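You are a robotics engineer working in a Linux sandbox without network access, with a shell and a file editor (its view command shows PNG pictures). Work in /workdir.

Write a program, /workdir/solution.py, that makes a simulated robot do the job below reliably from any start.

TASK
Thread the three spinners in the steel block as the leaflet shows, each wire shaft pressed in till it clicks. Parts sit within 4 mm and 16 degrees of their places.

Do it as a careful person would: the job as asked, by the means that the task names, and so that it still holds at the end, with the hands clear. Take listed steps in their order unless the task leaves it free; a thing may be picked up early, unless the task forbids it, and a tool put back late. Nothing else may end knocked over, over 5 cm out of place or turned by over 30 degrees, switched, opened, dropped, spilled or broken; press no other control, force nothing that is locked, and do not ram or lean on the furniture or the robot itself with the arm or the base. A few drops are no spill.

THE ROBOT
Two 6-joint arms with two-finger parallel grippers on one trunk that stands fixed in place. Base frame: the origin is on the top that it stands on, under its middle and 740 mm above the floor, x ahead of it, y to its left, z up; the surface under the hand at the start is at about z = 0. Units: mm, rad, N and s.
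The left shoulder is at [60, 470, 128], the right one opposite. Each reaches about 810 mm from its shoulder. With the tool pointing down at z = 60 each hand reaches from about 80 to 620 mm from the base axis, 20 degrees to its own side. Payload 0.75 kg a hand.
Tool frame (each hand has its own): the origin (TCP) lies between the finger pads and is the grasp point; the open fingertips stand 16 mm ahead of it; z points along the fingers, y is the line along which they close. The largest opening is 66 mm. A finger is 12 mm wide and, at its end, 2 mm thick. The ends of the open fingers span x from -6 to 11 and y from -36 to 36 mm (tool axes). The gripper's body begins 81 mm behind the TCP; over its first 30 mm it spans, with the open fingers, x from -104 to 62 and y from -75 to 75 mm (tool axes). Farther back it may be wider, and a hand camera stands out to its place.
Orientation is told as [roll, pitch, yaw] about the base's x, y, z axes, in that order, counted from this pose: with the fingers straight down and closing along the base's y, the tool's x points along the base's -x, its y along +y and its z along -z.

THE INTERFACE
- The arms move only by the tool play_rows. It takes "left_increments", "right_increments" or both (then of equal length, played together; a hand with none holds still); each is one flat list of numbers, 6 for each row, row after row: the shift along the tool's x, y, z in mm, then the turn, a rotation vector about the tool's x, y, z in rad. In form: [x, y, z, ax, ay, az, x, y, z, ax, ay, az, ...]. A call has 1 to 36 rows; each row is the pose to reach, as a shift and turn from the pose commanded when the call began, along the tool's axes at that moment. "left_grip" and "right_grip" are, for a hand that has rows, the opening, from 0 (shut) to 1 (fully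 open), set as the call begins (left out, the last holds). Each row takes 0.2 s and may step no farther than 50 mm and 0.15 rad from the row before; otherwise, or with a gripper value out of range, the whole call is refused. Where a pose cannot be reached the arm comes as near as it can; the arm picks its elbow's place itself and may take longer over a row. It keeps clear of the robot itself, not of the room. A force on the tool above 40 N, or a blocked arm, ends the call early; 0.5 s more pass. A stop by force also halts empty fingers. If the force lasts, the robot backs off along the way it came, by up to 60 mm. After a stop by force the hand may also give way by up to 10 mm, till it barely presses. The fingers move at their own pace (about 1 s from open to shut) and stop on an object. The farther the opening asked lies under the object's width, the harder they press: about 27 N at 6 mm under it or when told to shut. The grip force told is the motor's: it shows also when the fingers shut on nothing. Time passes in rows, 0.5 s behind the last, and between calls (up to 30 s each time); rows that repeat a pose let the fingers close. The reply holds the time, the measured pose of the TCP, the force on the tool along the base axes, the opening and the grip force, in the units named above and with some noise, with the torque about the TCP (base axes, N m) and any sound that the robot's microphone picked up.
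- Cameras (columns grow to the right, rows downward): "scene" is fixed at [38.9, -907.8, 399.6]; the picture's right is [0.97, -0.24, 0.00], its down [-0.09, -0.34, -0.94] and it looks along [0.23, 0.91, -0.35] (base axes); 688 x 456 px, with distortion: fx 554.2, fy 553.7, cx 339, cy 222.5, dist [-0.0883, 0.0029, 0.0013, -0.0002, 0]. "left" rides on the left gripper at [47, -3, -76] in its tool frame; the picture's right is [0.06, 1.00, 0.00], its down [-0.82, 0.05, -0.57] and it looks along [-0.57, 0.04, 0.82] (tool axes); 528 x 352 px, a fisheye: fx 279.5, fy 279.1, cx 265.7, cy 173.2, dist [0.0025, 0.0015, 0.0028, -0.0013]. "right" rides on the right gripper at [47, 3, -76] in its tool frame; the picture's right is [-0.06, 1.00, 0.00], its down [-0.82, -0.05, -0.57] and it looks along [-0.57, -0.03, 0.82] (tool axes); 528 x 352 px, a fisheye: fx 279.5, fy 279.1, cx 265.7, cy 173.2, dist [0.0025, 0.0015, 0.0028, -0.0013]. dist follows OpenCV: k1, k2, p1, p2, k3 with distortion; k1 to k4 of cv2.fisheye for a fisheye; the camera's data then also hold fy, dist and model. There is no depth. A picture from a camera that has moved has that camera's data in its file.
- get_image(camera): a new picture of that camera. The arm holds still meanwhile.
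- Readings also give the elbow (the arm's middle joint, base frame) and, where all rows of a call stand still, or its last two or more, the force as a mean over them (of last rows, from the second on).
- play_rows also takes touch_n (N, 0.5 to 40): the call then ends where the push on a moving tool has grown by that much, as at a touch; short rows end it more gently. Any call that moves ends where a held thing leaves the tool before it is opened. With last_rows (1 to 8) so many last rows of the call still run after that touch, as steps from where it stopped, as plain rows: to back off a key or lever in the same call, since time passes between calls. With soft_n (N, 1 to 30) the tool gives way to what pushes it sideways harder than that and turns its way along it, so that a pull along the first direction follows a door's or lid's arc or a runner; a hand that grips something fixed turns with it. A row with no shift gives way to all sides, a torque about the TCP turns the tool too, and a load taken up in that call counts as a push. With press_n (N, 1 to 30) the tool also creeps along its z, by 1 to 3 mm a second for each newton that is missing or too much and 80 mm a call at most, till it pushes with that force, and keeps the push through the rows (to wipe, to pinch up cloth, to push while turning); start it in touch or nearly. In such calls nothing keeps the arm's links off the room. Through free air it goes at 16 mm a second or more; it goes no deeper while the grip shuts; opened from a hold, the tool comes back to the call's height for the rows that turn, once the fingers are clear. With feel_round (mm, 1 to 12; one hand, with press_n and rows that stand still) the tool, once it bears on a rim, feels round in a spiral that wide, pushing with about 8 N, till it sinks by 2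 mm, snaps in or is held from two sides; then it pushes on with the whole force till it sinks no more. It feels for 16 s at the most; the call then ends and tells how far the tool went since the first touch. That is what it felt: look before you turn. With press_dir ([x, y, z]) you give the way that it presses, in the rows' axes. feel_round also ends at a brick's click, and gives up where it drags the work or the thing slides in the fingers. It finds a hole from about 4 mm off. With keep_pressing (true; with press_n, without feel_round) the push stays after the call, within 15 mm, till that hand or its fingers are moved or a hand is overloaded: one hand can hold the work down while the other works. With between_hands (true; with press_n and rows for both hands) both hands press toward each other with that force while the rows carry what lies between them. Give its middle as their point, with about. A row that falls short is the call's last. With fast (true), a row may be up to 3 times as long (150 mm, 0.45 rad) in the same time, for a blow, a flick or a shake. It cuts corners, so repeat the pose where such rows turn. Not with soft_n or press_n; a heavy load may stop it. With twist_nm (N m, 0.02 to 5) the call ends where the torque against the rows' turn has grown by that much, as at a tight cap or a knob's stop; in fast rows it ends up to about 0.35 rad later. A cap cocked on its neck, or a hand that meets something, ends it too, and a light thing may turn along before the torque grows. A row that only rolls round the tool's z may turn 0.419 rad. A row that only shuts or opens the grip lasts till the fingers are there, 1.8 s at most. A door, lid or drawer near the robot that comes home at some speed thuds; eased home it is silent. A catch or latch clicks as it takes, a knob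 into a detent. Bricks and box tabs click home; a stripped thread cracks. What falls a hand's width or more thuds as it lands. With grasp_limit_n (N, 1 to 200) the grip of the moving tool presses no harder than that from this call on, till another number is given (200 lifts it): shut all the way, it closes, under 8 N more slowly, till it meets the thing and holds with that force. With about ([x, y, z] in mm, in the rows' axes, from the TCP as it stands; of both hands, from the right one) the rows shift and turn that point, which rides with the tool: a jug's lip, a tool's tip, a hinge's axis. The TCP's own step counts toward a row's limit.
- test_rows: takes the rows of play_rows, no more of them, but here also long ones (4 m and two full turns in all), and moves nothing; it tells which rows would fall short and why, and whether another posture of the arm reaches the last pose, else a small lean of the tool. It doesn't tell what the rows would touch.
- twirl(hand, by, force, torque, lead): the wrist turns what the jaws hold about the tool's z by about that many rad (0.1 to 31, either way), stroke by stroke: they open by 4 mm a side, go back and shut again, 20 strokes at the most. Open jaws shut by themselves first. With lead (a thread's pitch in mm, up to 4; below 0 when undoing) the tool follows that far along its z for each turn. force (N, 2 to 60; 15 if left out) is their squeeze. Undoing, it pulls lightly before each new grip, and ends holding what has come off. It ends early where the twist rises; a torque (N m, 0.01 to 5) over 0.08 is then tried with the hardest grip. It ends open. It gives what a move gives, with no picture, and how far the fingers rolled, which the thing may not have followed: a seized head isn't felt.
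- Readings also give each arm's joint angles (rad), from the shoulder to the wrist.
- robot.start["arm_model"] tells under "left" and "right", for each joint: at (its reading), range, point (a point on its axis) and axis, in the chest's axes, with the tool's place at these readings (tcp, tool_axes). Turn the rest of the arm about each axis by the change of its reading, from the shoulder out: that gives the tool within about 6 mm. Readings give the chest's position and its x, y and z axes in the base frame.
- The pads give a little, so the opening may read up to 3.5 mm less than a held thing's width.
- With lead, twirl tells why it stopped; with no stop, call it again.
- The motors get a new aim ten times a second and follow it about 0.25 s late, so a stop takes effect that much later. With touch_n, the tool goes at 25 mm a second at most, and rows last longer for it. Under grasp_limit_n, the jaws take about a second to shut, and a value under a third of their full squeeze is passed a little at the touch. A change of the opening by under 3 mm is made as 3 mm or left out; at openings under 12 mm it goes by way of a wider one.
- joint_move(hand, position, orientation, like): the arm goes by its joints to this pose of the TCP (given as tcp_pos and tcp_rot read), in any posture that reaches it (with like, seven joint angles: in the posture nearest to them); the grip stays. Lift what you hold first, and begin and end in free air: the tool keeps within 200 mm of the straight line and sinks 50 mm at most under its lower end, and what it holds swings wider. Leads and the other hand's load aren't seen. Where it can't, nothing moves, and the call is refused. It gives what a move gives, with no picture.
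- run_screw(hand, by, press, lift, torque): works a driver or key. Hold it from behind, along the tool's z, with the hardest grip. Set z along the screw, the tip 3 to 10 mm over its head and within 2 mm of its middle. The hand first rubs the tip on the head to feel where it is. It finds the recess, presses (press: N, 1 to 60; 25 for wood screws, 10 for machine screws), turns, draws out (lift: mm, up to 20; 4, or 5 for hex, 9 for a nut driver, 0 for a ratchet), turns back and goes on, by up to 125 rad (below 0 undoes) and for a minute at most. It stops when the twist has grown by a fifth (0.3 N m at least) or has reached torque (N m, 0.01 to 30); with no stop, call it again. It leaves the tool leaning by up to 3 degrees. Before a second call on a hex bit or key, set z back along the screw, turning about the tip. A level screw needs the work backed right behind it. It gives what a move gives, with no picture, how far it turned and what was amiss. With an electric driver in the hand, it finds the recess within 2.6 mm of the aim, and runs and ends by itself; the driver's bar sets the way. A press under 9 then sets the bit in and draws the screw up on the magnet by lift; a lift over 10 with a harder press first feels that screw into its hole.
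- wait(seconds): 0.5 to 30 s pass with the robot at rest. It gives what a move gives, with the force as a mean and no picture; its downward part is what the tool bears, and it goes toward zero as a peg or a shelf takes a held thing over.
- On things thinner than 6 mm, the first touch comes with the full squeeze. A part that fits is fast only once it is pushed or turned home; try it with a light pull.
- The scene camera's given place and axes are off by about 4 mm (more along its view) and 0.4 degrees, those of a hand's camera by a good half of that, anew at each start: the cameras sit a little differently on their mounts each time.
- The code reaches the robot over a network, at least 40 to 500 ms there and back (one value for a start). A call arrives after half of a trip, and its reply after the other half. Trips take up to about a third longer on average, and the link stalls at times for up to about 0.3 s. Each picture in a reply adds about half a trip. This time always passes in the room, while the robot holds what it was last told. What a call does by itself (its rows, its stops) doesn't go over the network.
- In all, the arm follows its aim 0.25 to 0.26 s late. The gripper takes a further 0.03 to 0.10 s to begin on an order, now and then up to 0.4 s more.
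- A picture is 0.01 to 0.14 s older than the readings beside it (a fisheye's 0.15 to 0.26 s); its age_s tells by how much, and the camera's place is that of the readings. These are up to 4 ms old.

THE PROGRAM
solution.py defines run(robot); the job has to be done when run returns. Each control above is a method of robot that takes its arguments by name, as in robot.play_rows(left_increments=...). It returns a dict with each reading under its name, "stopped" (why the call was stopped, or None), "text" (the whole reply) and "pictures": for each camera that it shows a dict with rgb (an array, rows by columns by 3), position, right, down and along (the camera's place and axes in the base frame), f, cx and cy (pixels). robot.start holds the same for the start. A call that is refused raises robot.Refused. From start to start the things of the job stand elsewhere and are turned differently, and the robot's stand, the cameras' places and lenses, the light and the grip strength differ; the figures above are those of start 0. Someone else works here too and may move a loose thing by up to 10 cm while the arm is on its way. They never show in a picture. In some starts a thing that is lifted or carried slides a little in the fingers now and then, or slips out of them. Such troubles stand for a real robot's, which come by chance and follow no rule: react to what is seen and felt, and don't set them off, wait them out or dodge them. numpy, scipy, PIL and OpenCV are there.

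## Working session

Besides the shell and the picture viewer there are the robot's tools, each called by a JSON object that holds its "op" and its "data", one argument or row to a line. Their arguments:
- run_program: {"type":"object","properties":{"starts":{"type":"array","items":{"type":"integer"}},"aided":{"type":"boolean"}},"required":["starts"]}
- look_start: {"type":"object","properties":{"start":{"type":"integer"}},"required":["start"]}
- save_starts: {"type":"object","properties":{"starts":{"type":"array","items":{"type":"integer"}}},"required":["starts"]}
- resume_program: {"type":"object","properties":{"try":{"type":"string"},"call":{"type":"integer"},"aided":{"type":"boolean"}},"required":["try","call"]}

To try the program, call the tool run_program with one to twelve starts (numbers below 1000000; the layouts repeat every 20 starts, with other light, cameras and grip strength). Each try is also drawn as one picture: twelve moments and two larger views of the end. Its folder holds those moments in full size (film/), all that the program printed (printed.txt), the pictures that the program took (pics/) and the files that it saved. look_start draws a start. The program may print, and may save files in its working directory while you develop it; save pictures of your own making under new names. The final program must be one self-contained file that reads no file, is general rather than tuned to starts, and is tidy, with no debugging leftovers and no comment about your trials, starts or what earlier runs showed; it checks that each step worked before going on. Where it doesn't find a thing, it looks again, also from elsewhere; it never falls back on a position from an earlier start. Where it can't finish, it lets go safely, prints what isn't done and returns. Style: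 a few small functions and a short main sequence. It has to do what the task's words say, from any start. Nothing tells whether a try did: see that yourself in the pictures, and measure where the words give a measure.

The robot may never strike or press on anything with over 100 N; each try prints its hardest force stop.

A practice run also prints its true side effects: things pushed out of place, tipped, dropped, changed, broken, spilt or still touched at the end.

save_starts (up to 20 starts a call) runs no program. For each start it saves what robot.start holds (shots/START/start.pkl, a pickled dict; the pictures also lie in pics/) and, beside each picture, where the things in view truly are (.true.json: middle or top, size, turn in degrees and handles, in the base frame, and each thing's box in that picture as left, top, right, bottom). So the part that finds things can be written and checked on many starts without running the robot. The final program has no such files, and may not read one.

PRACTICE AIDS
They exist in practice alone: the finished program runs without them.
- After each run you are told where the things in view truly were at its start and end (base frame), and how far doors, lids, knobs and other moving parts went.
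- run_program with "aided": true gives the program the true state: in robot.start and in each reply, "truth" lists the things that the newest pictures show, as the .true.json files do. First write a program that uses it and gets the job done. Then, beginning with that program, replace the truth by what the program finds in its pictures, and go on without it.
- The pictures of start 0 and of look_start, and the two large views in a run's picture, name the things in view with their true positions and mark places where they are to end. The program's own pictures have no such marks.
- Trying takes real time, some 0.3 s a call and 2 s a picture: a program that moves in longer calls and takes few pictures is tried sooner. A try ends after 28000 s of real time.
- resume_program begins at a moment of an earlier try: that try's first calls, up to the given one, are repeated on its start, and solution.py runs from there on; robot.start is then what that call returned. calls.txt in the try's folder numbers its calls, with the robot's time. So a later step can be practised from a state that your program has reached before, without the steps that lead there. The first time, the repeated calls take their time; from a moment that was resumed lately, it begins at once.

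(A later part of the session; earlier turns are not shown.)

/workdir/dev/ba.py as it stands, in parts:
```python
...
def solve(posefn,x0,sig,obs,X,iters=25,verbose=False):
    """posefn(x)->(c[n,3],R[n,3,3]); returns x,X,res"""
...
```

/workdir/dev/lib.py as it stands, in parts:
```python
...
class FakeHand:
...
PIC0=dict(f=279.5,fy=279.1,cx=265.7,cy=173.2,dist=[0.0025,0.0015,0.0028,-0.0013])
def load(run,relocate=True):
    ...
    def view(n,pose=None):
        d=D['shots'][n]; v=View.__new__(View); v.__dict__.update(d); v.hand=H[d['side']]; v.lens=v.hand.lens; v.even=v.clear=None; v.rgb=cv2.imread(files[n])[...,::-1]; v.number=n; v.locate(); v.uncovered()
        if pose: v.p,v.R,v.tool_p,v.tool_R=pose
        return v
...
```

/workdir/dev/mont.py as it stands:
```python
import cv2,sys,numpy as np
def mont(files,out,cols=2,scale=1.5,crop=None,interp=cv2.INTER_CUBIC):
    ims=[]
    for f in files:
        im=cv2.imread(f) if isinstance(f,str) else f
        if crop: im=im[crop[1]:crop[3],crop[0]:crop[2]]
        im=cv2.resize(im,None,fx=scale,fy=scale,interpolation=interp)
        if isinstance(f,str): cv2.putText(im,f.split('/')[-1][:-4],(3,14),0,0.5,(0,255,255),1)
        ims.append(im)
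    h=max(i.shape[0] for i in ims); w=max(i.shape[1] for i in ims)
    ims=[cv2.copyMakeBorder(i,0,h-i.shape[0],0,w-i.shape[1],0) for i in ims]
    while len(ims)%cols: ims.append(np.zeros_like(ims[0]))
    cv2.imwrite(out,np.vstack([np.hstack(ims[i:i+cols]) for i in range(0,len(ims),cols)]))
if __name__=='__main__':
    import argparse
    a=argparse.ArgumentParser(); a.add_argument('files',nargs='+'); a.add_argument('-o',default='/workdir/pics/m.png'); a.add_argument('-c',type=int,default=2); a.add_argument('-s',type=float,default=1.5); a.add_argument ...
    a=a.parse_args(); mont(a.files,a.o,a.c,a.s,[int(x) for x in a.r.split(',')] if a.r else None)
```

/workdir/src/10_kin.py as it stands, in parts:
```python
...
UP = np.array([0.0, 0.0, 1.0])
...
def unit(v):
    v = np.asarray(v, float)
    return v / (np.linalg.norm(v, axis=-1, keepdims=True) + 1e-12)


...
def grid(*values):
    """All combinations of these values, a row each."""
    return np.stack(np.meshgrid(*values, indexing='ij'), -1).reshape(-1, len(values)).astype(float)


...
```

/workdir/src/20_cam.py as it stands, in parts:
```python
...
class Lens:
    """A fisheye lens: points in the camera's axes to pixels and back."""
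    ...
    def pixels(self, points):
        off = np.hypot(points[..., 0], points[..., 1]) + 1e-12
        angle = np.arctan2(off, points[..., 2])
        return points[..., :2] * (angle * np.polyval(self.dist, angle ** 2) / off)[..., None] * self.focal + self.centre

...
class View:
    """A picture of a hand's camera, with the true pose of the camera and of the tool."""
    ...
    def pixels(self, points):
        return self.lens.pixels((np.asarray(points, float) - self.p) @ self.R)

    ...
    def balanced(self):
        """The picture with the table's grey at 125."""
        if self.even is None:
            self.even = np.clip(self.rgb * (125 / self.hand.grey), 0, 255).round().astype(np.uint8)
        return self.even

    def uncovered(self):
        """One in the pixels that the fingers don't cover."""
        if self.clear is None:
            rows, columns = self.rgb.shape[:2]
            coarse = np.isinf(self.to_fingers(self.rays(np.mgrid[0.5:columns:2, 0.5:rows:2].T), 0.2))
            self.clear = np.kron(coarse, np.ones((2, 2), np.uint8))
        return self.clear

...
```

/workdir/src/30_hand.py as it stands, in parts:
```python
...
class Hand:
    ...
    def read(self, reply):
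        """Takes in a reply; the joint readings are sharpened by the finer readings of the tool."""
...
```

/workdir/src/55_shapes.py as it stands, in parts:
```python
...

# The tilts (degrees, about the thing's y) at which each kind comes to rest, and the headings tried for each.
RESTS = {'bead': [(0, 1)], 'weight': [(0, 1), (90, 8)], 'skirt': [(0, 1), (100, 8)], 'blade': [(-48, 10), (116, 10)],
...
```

View /workdir/pics/show.png

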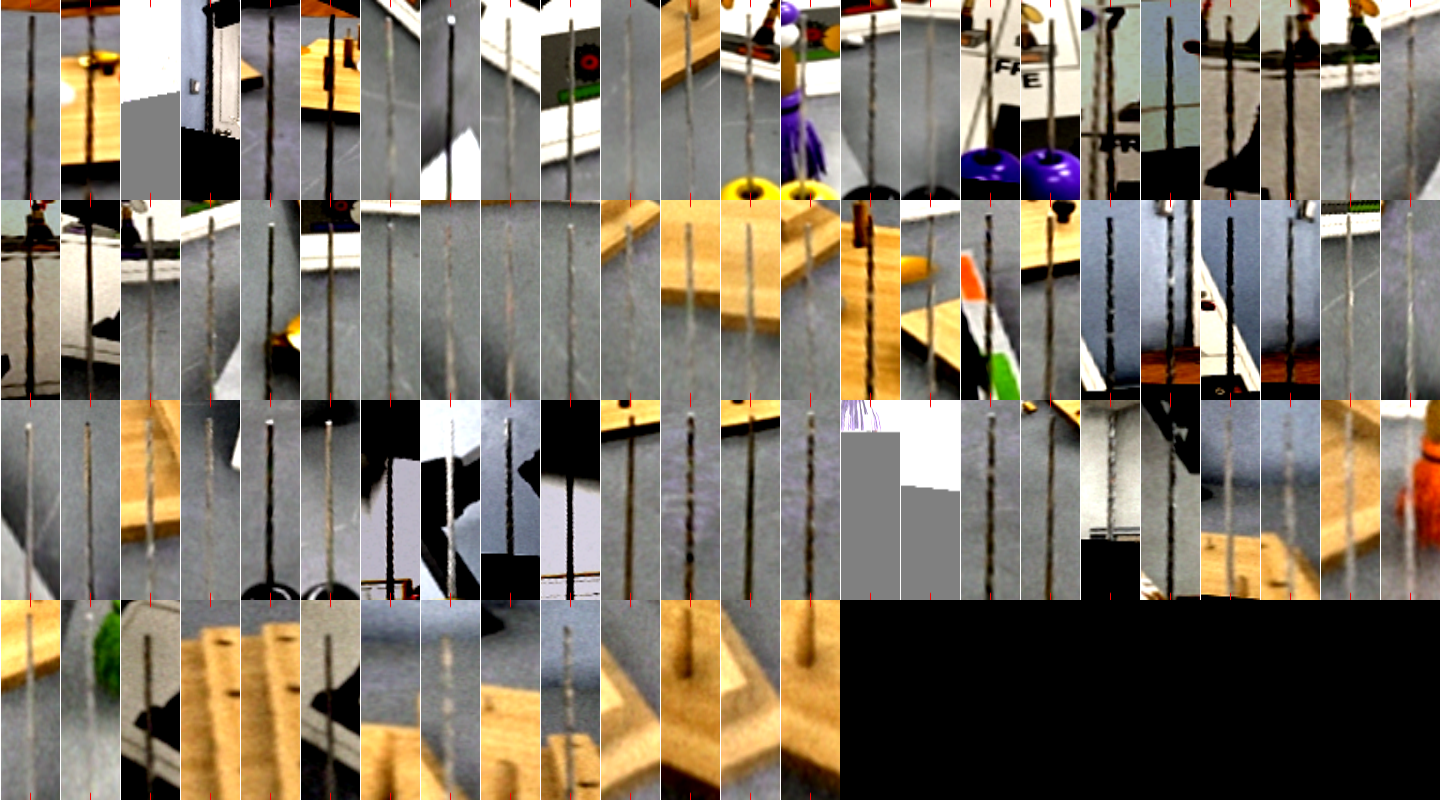

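```bash
cd /workdir && python3 - <<'EOF'
s=open('src/55_shapes.py').read()
a=s.index("# The tilts (degrees")
s=s[:a]+'''def line_profile(view, points, offsets):
    """The sideways direction, and how clearly a thin line shows at these offsets (mm) beside an upright row of points."""
    aside = unit(np.cross(points[0] - view.p, UP))
    flank = max(1.1, np.linalg.norm(points[0] - view.p) / 100)
    where = [view.pixels(points[:, None] + (offsets + d)[:, None] * aside).astype(np.float32) for d in (0, -flank, flank)]
    line, left, right = (cv2.blur(cv2.remap(view.balanced(), w, None, cv2.INTER_LINEAR).astype(np.float32), (1, 7)) for w in where)
    seen = np.min([cv2.erode(cv2.remap(view.uncovered(), w, None, cv2.INTER_NEAREST), np.ones((7, 1))) for w in where], 0)
    ridge = np.sqrt(np.maximum(((line - left) * (line - right)).sum(-1), 0)) / (line.mean(-1) + 30)
    return aside, (seen * ridge / (ridge + 0.06)).sum(0) / (seen.sum(0) + 8)


def find_line(views, low, high, leeway):
    """How far an upright wire stands from where it is expected, and in how many pictures it shows there."""
    offsets, shifts = np.arange(-8, 8.01, 0.1), grid(np.arange(-5, 5.1, 0.2), np.arange(-5, 5.1, 0.2), 0)
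    profiles = [line_profile(view, np.linspace(low, high, 60), offsets) for view in views]
    score = sum(np.interp(shifts @ aside, offsets, profile) for aside, profile in profiles)
    best = shifts[np.argmax(score - 0.03 * (shifts ** 2).sum(1) / leeway ** 2)]
    normal, pull, count = np.eye(3) / leeway ** 2, np.zeros(3), 0
    for aside, profile in profiles:
        near = abs(offsets - best @ aside) < 0.9
        peak = np.maximum(profile - 0.5 * (profile[near].max() + np.median(profile)), 0) * near
        if profile[near].max() > np.median(profile) + 0.1:
            normal, pull = normal + np.outer(aside, aside) / 0.2 ** 2, pull + aside * (peak @ offsets / peak.sum()) / 0.2 ** 2
            count += 1
    return np.linalg.solve(normal, pull), count


'''+s[a:]
open('src/55_shapes.py','w').write(s)
EOF
cd dev; export OPENBLAS_NUM_THREADS=1; cat > t43.py <<'EOF'
from lib import *
T=pickle.load(open('/tmp/tips.pkl','rb')); lens=Lens(PIC0); last={}; out=[]
for r,k,c,p,pts,vs in T:
    V=[]
    for vp,vR,img,cl in vs:
        v=View.__new__(View); v.p,v.R,v.even,v.clear,v.lens=vp,vR,img,cl,lens; V.append(v)
    first=(r,c) not in last; p0=last.get((r,c),p+[2.4,0,0]); p0=np.r_[p0[:2],p[2]]
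    d,n=find_line(V,p0+pts[0],p0+pts[1]-2*UP,2.0 if first else 1.2); last[r,c]=p0+d
    pk=[]
    for v in V:
        a,pr=line_profile(v,np.linspace(p0+pts[0],p0+pts[1],60),np.arange(-8,8.01,.1)); near=abs(np.arange(-8,8.01,.1)-d@a)<1.2; pk.append('%.2f/%.2f'%(pr[near].max(),pr[~near].max()))
    out.append('%d#%-3d %s n%d d[%4.1f %4.1f] vs[%4.1f %4.1f] %s'%(r,k,c[0],n,*d[:2],*(p0+d-p)[:2],' '.join(pk)))
for a,b in zip(out[:43],out[43:]+['']): print(a,' | ',b)
EOF
python3 t43.py
```

```text
9#28  p n2 d[-2.4 -0.0] vs[-0.0 -0.0] 0.78/0.32 0.74/0.43  |  3#55  o n2 d[-0.0 -0.2] vs[-0.0  0.0] 0.80/0.46 0.78/0.47
9#35  g n2 d[-2.4 -0.1] vs[-0.0 -0.1] 0.79/0.47 0.79/0.44  |  3#58  o n2 d[-0.2  0.5] vs[ 0.1 -0.1] 0.83/0.44 0.77/0.71
9#42  o n2 d[-2.3 -0.2] vs[ 0.1 -0.2] 0.71/0.35 0.78/0.61  |  3#66  g n2 d[ 0.4  0.1] vs[-0.1 -0.0] 0.63/0.32 0.70/0.33
9#49  p n2 d[-0.1  0.3] vs[ 0.1 -0.2] 0.69/0.44 0.78/0.38  |  3#73  p n2 d[-0.7  0.3] vs[ 0.1  0.1] 0.52/0.29 0.61/0.33
9#56  g n2 d[ 0.2  0.7] vs[-0.0  0.0] 0.81/0.42 0.79/0.34  |  3#80  o n2 d[ 0.3  0.5] vs[-0.0 -0.0] 0.60/0.38 0.66/0.25
9#63  o n2 d[-0.1 -0.2] vs[-0.0  0.0] 0.80/0.32 0.57/0.24  |  3#83  o n2 d[ 0.3 -0.6] vs[-0.0 -0.0] 0.54/0.38 0.68/0.38
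9#70  p n2 d[-0.5 -1.0] vs[ 0.1  0.1] 0.46/0.27 0.76/0.57  |  3#90  g n2 d[-0.1  0.5] vs[-0.0 -0.0] 0.71/0.38 0.57/0.21
9#73  p n2 d[ 0.5 -0.2] vs[-0.0  0.1] 0.68/0.49 0.69/0.60  |  3#97  p n2 d[-0.2  0.4] vs[-0.0  0.0] 0.55/0.33 0.47/0.22
9#83  p n2 d[-0.0  0.6] vs[-0.3  0.0] 0.48/0.27 0.73/0.38  |  3#104 o n2 d[-1.7  0.2] vs[ 0.2 -0.1] 0.58/0.30 0.78/0.40
9#90  g n2 d[-0.0 -0.0] vs[-0.3  0.1] 0.50/0.23 0.51/0.14  |  3#107 o n2 d[ 0.1 -0.3] vs[ 0.1 -0.0] 0.74/0.43 0.62/0.31
9#97  o n2 d[-0.5 -0.6] vs[ 0.2  0.7] 0.43/0.36 0.44/0.16  |  3#110 o n2 d[-0.3 -0.5] vs[ 0.1  0.1] 0.67/0.33 0.77/0.45
9#104 p n2 d[-0.2 -0.1] vs[-0.3 -0.2] 0.47/0.24 0.63/0.43  |  3#117 g n2 d[-0.4 -0.5] vs[ 0.0  0.0] 0.80/0.29 0.77/0.61
9#111 g n2 d[-2.4 -1.6] vs[-0.5 -0.2] 0.60/0.29 0.54/0.36  |  3#120 g n2 d[ 0.0  0.0] vs[ 0.1 -0.1] 0.62/0.42 0.80/0.31
9#123 o n2 d[-0.2 -0.4] vs[-0.4 -0.1] 0.57/0.23 0.72/0.28  |  3#123 g n2 d[ 0.2  0.0] vs[-0.1  0.0] 0.78/0.56 0.79/0.33
9#126 o n2 d[-0.0 -0.1] vs[-0.4 -0.1] 0.72/0.31 0.38/0.20  |  3#127 g n2 d[-0.2 -0.1] vs[-0.0  0.0] 0.77/0.55 0.77/0.47
9#136 o n2 d[ 0.1  0.3] vs[-0.6 -0.1] 0.72/0.53 0.72/0.43  |  0#31  o n2 d[-2.3  0.0] vs[ 0.1  0.0] 0.77/0.34 0.77/0.31
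9#143 p n2 d[-0.5  0.1] vs[-0.6 -0.0] 0.63/0.41 0.79/0.49  |  0#34  o n2 d[-0.1 -0.1] vs[ 0.0  0.0] 0.77/0.40 0.76/0.42
9#146 p n2 d[ 0.6 -0.3] vs[-0.7 -0.0] 0.62/0.43 0.73/0.46  |  0#37  o n2 d[ 0.1 -0.2] vs[ 0.0  0.0] 0.70/0.32 0.77/0.24
1#31  o n2 d[-2.2 -0.1] vs[ 0.2 -0.1] 0.77/0.47 0.78/0.37  |  0#44  g n2 d[-2.4 -0.1] vs[ 0.0 -0.1] 0.77/0.32 0.76/0.35
1#34  o n2 d[ 0.0 -0.0] vs[-0.2  0.1] 0.80/0.49 0.79/0.21  |  0#51  p n1 d[-1.3 -1.2] vs[ 1.1 -1.2] 0.19/0.20 0.68/0.33
1#41  g n2 d[-2.2  0.1] vs[ 0.2  0.1] 0.68/0.45 0.66/0.54  |  0#58  p n2 d[-1.1  1.1] vs[ 1.1 -1.2] 0.62/0.62 0.64/0.37
1#48  p n2 d[-2.2 -0.1] vs[ 0.2 -0.1] 0.58/0.30 0.52/0.27  |  0#65  o n2 d[-0.2 -0.2] vs[-0.1  0.1] 0.78/0.37 0.76/0.39
1#51  p n2 d[-0.1  0.2] vs[ 0.0  0.1] 0.48/0.35 0.51/0.21  |  0#72  g n2 d[ 0.2  0.6] vs[-0.1  0.1] 0.66/0.46 0.63/0.22
1#58  o n2 d[-0.1  0.2] vs[-0.0 -0.0] 0.80/0.27 0.82/0.60  |  0#79  p n2 d[-1.2  1.6] vs[-0.1  0.0] 0.61/0.12 0.68/0.46
1#65  g n2 d[ 0.1 -0.1] vs[-0.1  0.0] 0.73/0.47 0.68/0.42  |  0#86  o n2 d[-0.6  0.6] vs[-0.2  0.1] 0.69/0.29 0.44/0.26
1#72  p n2 d[ 0.1  0.0] vs[ 0.0  0.0] 0.44/0.40 0.47/0.18  |  0#89  o n2 d[-0.1 -0.3] vs[-0.1 -0.0] 0.62/0.26 0.48/0.30
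1#75  p n2 d[-0.6  0.2] vs[ 0.0 -0.1] 0.66/0.32 0.50/0.28  |  0#96  g n2 d[-1.3  0.2] vs[-0.1 -0.0] 0.59/0.28 0.75/0.64
1#82  o n2 d[-0.3 -1.7] vs[ 0.1  0.0] 0.77/0.49 0.60/0.43  |  0#99  g n2 d[-0.3 -0.3] vs[-0.1  0.1] 0.63/0.26 0.68/0.46
1#85  o n2 d[-0.1 -0.1] vs[-0.0 -0.0] 0.58/0.50 0.77/0.40  |  0#106 p n2 d[-0.7  0.4] vs[-0.1  0.0] 0.65/0.28 0.66/0.54
1#88  o n2 d[ 0.0  0.2] vs[ 0.0 -0.0] 0.77/0.56 0.71/0.44  |  0#109 p n2 d[-0.2  0.2] vs[-0.0  0.2] 0.61/0.20 0.59/0.30
1#95  g n2 d[ 0.7 -0.2] vs[-0.0  0.0] 0.65/0.20 0.51/0.27  |  0#112 p n2 d[-0.5 -0.2] vs[-0.1  0.1] 0.62/0.42 0.61/0.26
1#98  g n2 d[ 0.0 -0.3] vs[ 0.1  0.0] 0.51/0.25 0.67/0.21  |  0#120 o n2 d[ 0.0  0.6] vs[-7.4 -10.4] 0.58/0.28 0.58/0.51
1#101 g n2 d[ 0.1  0.1] vs[-0.0 -0.0] 0.38/0.22 0.64/0.14  |  0#123 o n2 d[-0.3 -0.2] vs[-0.0  0.1] 0.61/0.38 0.47/0.35
1#109 p n2 d[-0.3 -0.1] vs[-0.0 -0.1] 0.63/0.25 0.33/0.18  |  0#126 o n2 d[ 0.0 -0.4] vs[-6.8 -9.3] 0.60/0.44 0.57/0.33
1#112 p n2 d[-0.2 -0.8] vs[-0.0 -0.2] 0.24/0.13 0.54/0.18  |  0#136 o n2 d[-0.0 -0.8] vs[-4.2 -16.4] 0.50/0.32 0.57/0.28
1#115 p n2 d[ 0.0  0.3] vs[ 0.0 -0.0] 0.65/0.27 0.37/0.25  |  0#139 o n2 d[-0.2  0.3] vs[-4.0 -16.1] 0.58/0.25 0.54/0.34
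1#119 p n2 d[ 0.1 -0.4] vs[-0.0  0.0] 0.62/0.26 0.27/0.16  |  0#142 o n2 d[ 0.3  0.9] vs[-2.4 -15.8] 0.64/0.31 0.55/0.29
1#123 p n2 d[-0.1  0.6] vs[ 0.0 -0.1] 0.60/0.19 0.36/0.19  |  0#146 o n2 d[-0.2  0.2] vs[-1.5 -19.4] 0.64/0.26 0.57/0.31
3#25  o n2 d[-2.3 -0.1] vs[ 0.1 -0.1] 0.69/0.48 0.54/0.29  |  0#150 o n2 d[ 0.1 -0.2] vs[-0.6 -19.6] 0.60/0.27 0.57/0.22
3#35  g n2 d[-2.4 -0.1] vs[ 0.0 -0.1] 0.75/0.57 0.72/0.29  |  0#159 o n2 d[ 1.0 -1.0] vs[ 2.7 -18.8] 0.49/0.27 0.63/0.35
3#42  p n2 d[-2.3 -0.2] vs[ 0.1 -0.2] 0.65/0.51 0.73/0.29  |  0#167 o n2 d[ 0.2 -0.2] vs[ 2.9 -19.0] 0.54/0.22 0.62/0.35
3#45  p n2 d[ 0.0 -0.1] vs[-0.1 -0.4] 0.50/0.45 0.77/0.45  |  0#174 o n2 d[-0.3 -0.1] vs[-1.3 -16.7] 0.39/0.39 0.49/0.31
3#52  o n2 d[ 0.1 -0.3] vs[-0.0  0.1] 0.80/0.41 0.76/0.71  |  
```

```bash
cd /workdir && wc -l src/* && cat build.sh
```

```text
  121 src/10_kin.py
  105 src/20_cam.py
  145 src/30_hand.py
  107 src/40_calib.py
  184 src/50_room.py
  345 src/55_shapes.py
   17 src/58_recipe.py
   26 src/60_survey.py
  108 src/62_finding.py
   76 src/64_bench.py
  220 src/66_plan.py
  176 src/70_picking.py
  179 src/72_threading.py
  137 src/80_job.py
 1946 total
#!/bin/bash
# ./build.sh [devmain.py]  -> solution.py ; lines that end in #D are for development only
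cd /workdir
if [ -n "$1" ]; then cat src/[0-8]*.py dev/devhook.py "$1" > solution.py; else cat src/[0-9]*.py | grep -v '#D$' > solution.py; fi
python3 -m py_compile solution.py && wc -l solution.py
```

```bash
cd /workdir && cat src/10_kin.py src/20_cam.py src/30_hand.py
```

```text
"""Threads three inline spinners. Units: mm, rad; the base frame unless told otherwise."""
import copy

import cv2
import numpy as np
from scipy import ndimage, sparse
from scipy.linalg import block_diag
from scipy.optimize import least_squares
from scipy.spatial import ConvexHull
from scipy.spatial.distance import cdist
from scipy.spatial.transform import Rotation

UP = np.array([0.0, 0.0, 1.0])
TOOL_DOWN = np.diag([-1.0, 1.0, -1.0])


# ---------------------------------------------------------------- geometry and kinematics

def unit(v):
    v = np.asarray(v, float)
    return v / (np.linalg.norm(v, axis=-1, keepdims=True) + 1e-12)


def turn(rotvec):
    return Rotation.from_rotvec(rotvec).as_matrix()


def rotvec(R):
    return Rotation.from_matrix(R).as_rotvec()


def about(axis, angle):
    """Rotations about the x (0), y (1) or z (2) axis, for any array of angles."""
    angle = np.asarray(angle, float)
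    R = np.zeros(angle.shape + (3, 3))
    i, j = (axis + 1) % 3, (axis + 2) % 3
    R[..., axis, axis] = 1
    R[..., i, i] = R[..., j, j] = np.cos(angle)
    R[..., j, i] = np.sin(angle)
    R[..., i, j] = -np.sin(angle)
    return R


def flip(R):
    return np.swapaxes(R, -1, -2)


def apply(R, v):
    return np.einsum('...ij,...j->...i', R, v)


def wrap(angle):
    return (angle + np.pi) % (2 * np.pi) - np.pi


def short_of(value, wanted, scale):
    """A cost for falling short of what is wanted."""
    return (np.maximum(wanted - value, 0) / scale) ** 2


def grid(*values):
    """All combinations of these values, a row each."""
    return np.stack(np.meshgrid(*values, indexing='ij'), -1).reshape(-1, len(values)).astype(float)


def tool_axes(heading, lean=0.0):
    """The tool with its camera facing that heading, the fingers leaning forward from straight down."""
    return about(2, heading) @ about(1, -np.asarray(lean)) @ TOOL_DOWN


JOINT_LOW = np.array([-3.054, -1.815, 0.25, -3.054, 0.12, -3.054])
JOINT_HIGH = np.array([3.054, 1.221, 3.106, 3.054, 2.199, 3.054])
UPPER_ARM, FOREARM, WRIST = np.array([60.0, 0.0, 300.0]), 300.0, 199.8


class Arm:
    """The kinematics of the right (side 1) or left (side -1) arm."""

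    def __init__(self, side):
        self.side, self.shoulder, self.axes = side, np.array([60.0, -470.0 * side, 128.0]), np.eye(3)

    def forward(self, q):
        """TCP, tool axes, elbow and wrist for joint angles q."""
        upper = self.axes @ about(2, self.side * q[..., 0]) @ about(1, q[..., 1])
        fore = upper @ about(1, q[..., 2])
        R = fore @ about(2, self.side * q[..., 3]) @ about(1, q[..., 4]) @ about(2, self.side * q[..., 5])
        elbow = self.shoulder + upper @ UPPER_ARM
        wrist = elbow + FOREARM * fore[..., 2]
        return wrist + WRIST * R[..., 2], R, elbow, wrist

    def inverse(self, p, R):
        """Joint angles for a tool pose, with the wrist bent the way it is at the start; NaN out of reach."""
        w = (p - WRIST * R[..., 2] - self.shoulder) @ self.axes
        out, dist, upper = np.hypot(w[..., 0], w[..., 1]), np.linalg.norm(w, axis=-1), np.linalg.norm(UPPER_ARM)
        cosine = (dist ** 2 + upper ** 2 - FOREARM ** 2) / (2 * dist * upper)
        waist = np.arctan2(w[..., 1], w[..., 0])
        rise = np.arctan2(out, w[..., 2]) - np.arccos(np.where(abs(cosine) < 1, cosine, np.nan))
        lift = rise - np.arctan2(UPPER_ARM[0], UPPER_ARM[2])
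        fore = np.arctan2(out - upper * np.sin(rise), w[..., 2] - upper * np.cos(rise))
        M = flip(self.axes @ about(2, waist) @ about(1, fore)) @ R
        return np.stack([self.side * waist, lift, fore - lift, self.side * np.arctan2(M[..., 1, 2], M[..., 0, 2]),
                         np.arccos(np.clip(M[..., 2, 2], -1, 1)), self.side * np.arctan2(M[..., 2, 1], -M[..., 2, 0])], -1)

    def jacobian(self, q):
        """The TCP's shift and the tool's turn for each joint's turn."""
        p, R = self.forward(q + 1e-6 * np.vstack([np.zeros(6), np.eye(6)]))[:2]
        return np.hstack([p[1:] - p[0], rotvec(R[1:] @ R[0].T)]).T / 1e-6

    def allows(self, q, margin=0.1):
        """Inside the joints' ranges, off the dead points, and the upper arm not leaning back to the wall on the left."""
        back = -UPPER_ARM[2] * np.sin(q[..., 1])
        sideways = (back + 25) * np.sin(q[..., 0]) + 45 * np.cos(q[..., 0])
        return (np.all((q > JOINT_LOW + margin) & (q < JOINT_HIGH - margin), -1) & (back < 200)
                & ((self.side > 0) | (sideways < 114 - 60 * margin)))

    def strain(self, q):
        """Zero in postures that move precisely; it grows near full stretch, a straight wrist and the joints' ends."""
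        to_ends = np.minimum(q - JOINT_LOW, JOINT_HIGH - q).min(-1)
        return short_of(q[..., 2], 0.85, 0.3) + short_of(q[..., 4], 0.5, 0.25) + short_of(to_ends, 0.3, 0.2)


# ---------------------------------------------------------------- hand cameras

def camera_axes(picture):
    u, _, v = np.linalg.svd(np.array([picture['right'], picture['down'], picture['along']]).T)
    return u @ v


class Lens:
    """A fisheye lens: points in the camera's axes to pixels and back."""

    def __init__(self, picture):
        self.focal = np.array([picture['f'], picture['fy']])
        self.centre = np.array([picture['cx'], picture['cy']])
        self.dist = np.r_[np.array(picture['dist'])[::-1], 1.0]

    def pixels(self, points):
        off = np.hypot(points[..., 0], points[..., 1]) + 1e-12
        angle = np.arctan2(off, points[..., 2])
        return points[..., :2] * (angle * np.polyval(self.dist, angle ** 2) / off)[..., None] * self.focal + self.centre

    def rays(self, pixels):
        m = (np.asarray(pixels, float) - self.centre) / self.focal
        bent = np.linalg.norm(m, axis=-1) + 1e-12
        angle = bent
        for _ in range(4):
            angle = bent / np.polyval(self.dist, angle ** 2)
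        return np.concatenate([m * (np.sin(angle) / bent)[..., None], np.cos(angle)[..., None]], -1)


def true_camera(hand, p, R, q, errors):
    """The true pose of a camera that is read at (p, R); errors are six joint offsets, then the mount's shift and turn."""
    p0, R0 = hand.as_read.forward(q)[:2]
    p1, R1 = hand.arm.forward(q + errors[:6])[:2]
    change = R1 @ R0.T
    return p1 + change @ (p - p0 + R @ errors[6:9]), change @ R @ turn(errors[9:])


class View:
    """A picture of a hand's camera, with the true pose of the camera and of the tool."""

    def __init__(self, hand, picture):
        self.hand, self.lens, self.rgb = hand, hand.lens, picture['rgb']
        self.read = (np.array(picture['position'], float), camera_axes(picture), hand.q.copy())
        self.opening, self.even, self.clear = hand.opening, None, None
        self.locate()

    def locate(self):
        self.p, self.R = true_camera(self.hand, *self.read, self.hand.errors)
        shift, axes = self.hand.mount()
        self.tool_R = self.R @ axes.T
        self.tool_p = self.p - self.tool_R @ shift

    def pixels(self, points):
        return self.lens.pixels((np.asarray(points, float) - self.p) @ self.R)

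    def rays(self, pixels):
        return self.lens.rays(pixels) @ self.R.T

    def to_fingers(self, rays, margin=1.0):
        """How far these rays go till they meet the hand's own fingers."""
        origin = (self.p - self.tool_p) @ self.tool_R
        return np.min([f.hit(origin, rays @ self.tool_R, self.opening, margin) for f in FINGERS], 0)

    def balanced(self):
        """The picture with the table's grey at 125."""
        if self.even is None:
            self.even = np.clip(self.rgb * (125 / self.hand.grey), 0, 255).round().astype(np.uint8)
        return self.even

    def uncovered(self):
        """One in the pixels that the fingers don't cover."""
        if self.clear is None:
            rows, columns = self.rgb.shape[:2]
            coarse = np.isinf(self.to_fingers(self.rays(np.mgrid[0.5:columns:2, 0.5:rows:2].T), 0.2))
            self.clear = np.kron(coarse, np.ones((2, 2), np.uint8))
        return self.clear

    def in_hand(self):
        """The same picture, told in the tool's frame."""
        view = copy.copy(self)
        view.even, view.clear = self.balanced(), self.uncovered()
        (view.p, view.R), view.tool_p, view.tool_R = self.hand.mount(), np.zeros(3), np.eye(3)
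        return view

    def without(self, held):
        """The same picture, with a thing in the hand counted as cover."""
        view = copy.copy(self)
        view.clear = self.uncovered().copy()
        for piece in held.shape.pieces:
            corners = self.pixels(held.at(piece.points) @ self.tool_R.T + self.tool_p).round().astype(np.int32)
            cv2.fillConvexPoly(view.clear, cv2.convexHull(corners), 0)
        view.clear = cv2.erode(view.clear, np.ones((5, 5), np.uint8))
        return view

    def on_level(self, pixels, height):
        rays = self.rays(pixels)
        return self.p + rays * ((height - self.p[2]) / np.minimum(rays[..., 2], -1e-3))[..., None]


def crossing(origins, rays):
    """The point nearest to all rays."""
    across = np.eye(3) - rays[:, :, None] * rays[:, None, :]
    return np.linalg.solve(across.sum(0) + 1e-9 * np.eye(3), apply(across, origins).sum(0))


# ---------------------------------------------------------------- one arm with its gripper and camera

FULL_OPENING = 66.0


class Stopped(Exception):
    """A move ended early or went astray."""


class Hand:
    """Works in true joint angles (reading plus offset) and commands ahead of the joints' friction."""

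    def __init__(self, robot, name):
        self.robot, self.name, self.side = robot, name, 1 if name == 'right' else -1
        self.arm, self.as_read, self.lens = Arm(self.side), Arm(self.side), Lens(robot.start['pictures'][name])
        self.errors, self.mounts, self.grey = np.zeros(12), [], None
        self.held, self.clicked = None, False
        self.lag = np.array([[-3.0, -36.0, -14.0, -4.0, -5.0, -4.0], [3.0, -2.0, 3.0, 4.0, 5.0, 4.0]]) * 1e-3
        self.read(robot.start)
        self.aim = self.q.copy()

    def read(self, reply):
        """Takes in a reply; the joint readings are sharpened by the finer readings of the tool."""
        self.reply, self.opening = reply, reply[self.name + '_opening']
        self.force = np.array(reply[self.name + '_force'], float)
        self.clicked |= any(line.startswith('heard') and ('snap' in line or 'click' in line)
                            for line in reply.get('text', '').splitlines())
        q = np.delete(reply[self.name + '_joint angles'], 2)
        self.read_p = np.array(reply[self.name + '_tcp_pos'], float)
        self.read_R = Rotation.from_euler('xyz', reply[self.name + '_tcp_rot']).as_matrix() @ TOOL_DOWN
        p, R = self.as_read.forward(q)[:2]
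        weight = np.array([8.0] * 3 + [1000.0] * 3)
        J = self.as_read.jacobian(q) * weight[:, None]
        gap = np.r_[self.read_p - p, rotvec(self.read_R @ R.T)] * weight
        self.q = q + np.linalg.solve(J.T @ J + 1e6 * np.eye(6), J.T @ gap)

    @property
    def joints(self):
        return self.q + self.errors[:6]

    @property
    def pose(self):
        return self.arm.forward(self.joints)[:2]

    def mount(self):
        """The camera's true place and axes in the tool's frame."""
        mean = np.median(self.mounts, 0)
        axes = turn(mean[3:])
        return mean[:3] + axes @ self.errors[6:9], axes @ turn(self.errors[9:])

    def look(self):
        picture = self.robot.get_image(camera=self.name)['pictures'][self.name]
        self.mounts.append(np.r_[(picture['position'] - self.read_p) @ self.read_R,
                                 rotvec(self.read_R.T @ camera_axes(picture))])
        return View(self, picture)

    def call(self, control, **arguments):
        try:
            self.read(control(**arguments))
        except self.robot.Refused as why:
            raise Stopped(f'refused: {why}') from why

    def sync(self):
        """Makes the commanded pose known again. The hand has to be in free air."""
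        aim = self.q + self.lag.mean(0)
        p, R = self.as_read.forward(aim)[:2]
        angles = Rotation.from_matrix(R @ TOOL_DOWN).as_euler('xyz')
        self.call(self.robot.joint_move, hand=self.name, position=p.tolist(), orientation=angles.tolist(),
                  like=np.insert(aim, 2, 0).tolist())
        self.aim = aim

    def send(self, aims, **options):
        """Plays these commanded joint angles as rows, with more rows where a step is too long."""
        aims = np.vstack([self.aim, aims])
        p, R = self.as_read.forward(aims)[:2]
        size = np.maximum(np.linalg.norm(np.diff(p, axis=0), axis=1) / 44,
                          np.linalg.norm(rotvec(R[1:] @ flip(R[:-1])), axis=1) / 0.135)
        aims = np.vstack([np.linspace(a, b, int(n) + 2)[1:] for a, b, n in zip(aims, aims[1:], size)])
        for part in np.array_split(aims, -(-len(aims) // 36)):
            p0, R0 = self.as_read.forward(self.aim)[:2]
            p, R = self.as_read.forward(part)[:2]
            rows = np.hstack([(p - p0) @ R0, rotvec(R0.T @ R)])
            self.going = part[-1]  #D
            self.call(self.robot.play_rows, **{self.name + '_increments': rows.ravel().tolist()}, **options)
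            self.aim = part[-1]
            if self.reply['stopped']:
                self.aim = self.q.copy()
                raise Stopped(self.reply['stopped'])

    def follow(self, path, learn=True, hold=3, **options):
        """Moves through these true joint angles, a row each, and learns the friction from where it ends."""
        at, aim, way, aims = self.q, self.aim, np.zeros(6), []
        for q in np.asarray(path) - self.errors[:6]:
            moves = abs(q - at) > 8e-4
            way = np.where(moves, np.sign(q - at), way)
            at = np.where(moves, q, at)
            aim = np.where(moves, q + np.where(way > 0, self.lag[1], self.lag[0]), aim)
            aims.append(aim)
        first = np.asarray(path)[min(2, len(path) - 1)] - self.joints
        taken_up = self.q + self.lag.mean(0) + 0.4 * np.sign(first) * np.diff(self.lag, axis=0)[0]
        start = self.q
        self.send([np.where(abs(first) > 8e-4, taken_up, self.aim)] + aims + [aim] * hold, **options)
        if learn:
            self.learn_lag(way, at - start)

    def learn_lag(self, way, travel):
        surprise = np.clip(self.aim - self.q - np.where(way > 0, self.lag[1], self.lag[0]), -0.012, 0.012)
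        gain = np.where(way == 0, 0, np.where(abs(travel) > 0.008, 0.6, 0.25))
        self.lag += gain * surprise * np.array([np.where(way < 0, 1, 0.4), np.where(way > 0, 1, 0.4)])

    def swing(self, corners, step):
        """Goes through these postures, straight in joint space, easing in and out."""
        corners = np.vstack([self.joints, corners])
        dense = np.linspace(corners[:-1], corners[1:], 12, axis=1).reshape(-1, 6)
        p, R = self.arm.forward(dense)[:2]
        rows = np.r_[0, np.maximum(np.linalg.norm(np.diff(p, axis=0), axis=1) / step,
                                   np.linalg.norm(rotvec(R[1:] @ flip(R[:-1])), axis=1) / 0.125) + 1e-9].cumsum()
        share = np.r_[0.5, np.ones(int(rows[-1])), 0.5].cumsum()
        self.follow(np.array([np.interp(share / share[-1] * rows[-1], rows, q) for q in dense.T]).T)

    def line(self, p, R=None, step=12.0, **options):
        """Takes the TCP straight to a pose, step mm a row."""
        p0, R0 = self.pose
        spin = np.zeros(3) if R is None else rotvec(R @ R0.T)
        rows = int(max(np.linalg.norm(p - p0) / step, np.linalg.norm(spin) / 0.08)) + 1
        share = np.arange(1, rows + 1)[:, None] / rows
        path = self.arm.inverse(p0 + share * (p - p0), turn(share * spin) @ R0)
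        if not self.arm.allows(path, -0.02).all():
            raise Stopped('out of reach')
        self.follow(path, **options)

    def home_in(self, p, R, way, stops, within):
        """Comes up to a pose from this way, halting at each distance; again if it ends too far to the side."""
        for _ in range(4):
            for back in stops:
                self.line(p + back * way, R, step=6)
            if np.linalg.norm(np.cross(self.pose[0] - p, way)) < within:
                return
            stops = stops[-2:]

    def grip(self, opening, rows=1, **options):
        rest = self.q + self.lag.mean(0) + 0.5 * (self.aim - self.q - self.lag.mean(0))
        self.send([rest] * rows, **{self.name + '_grip': float(np.clip(opening / FULL_OPENING, 0, 1))}, **options)
```

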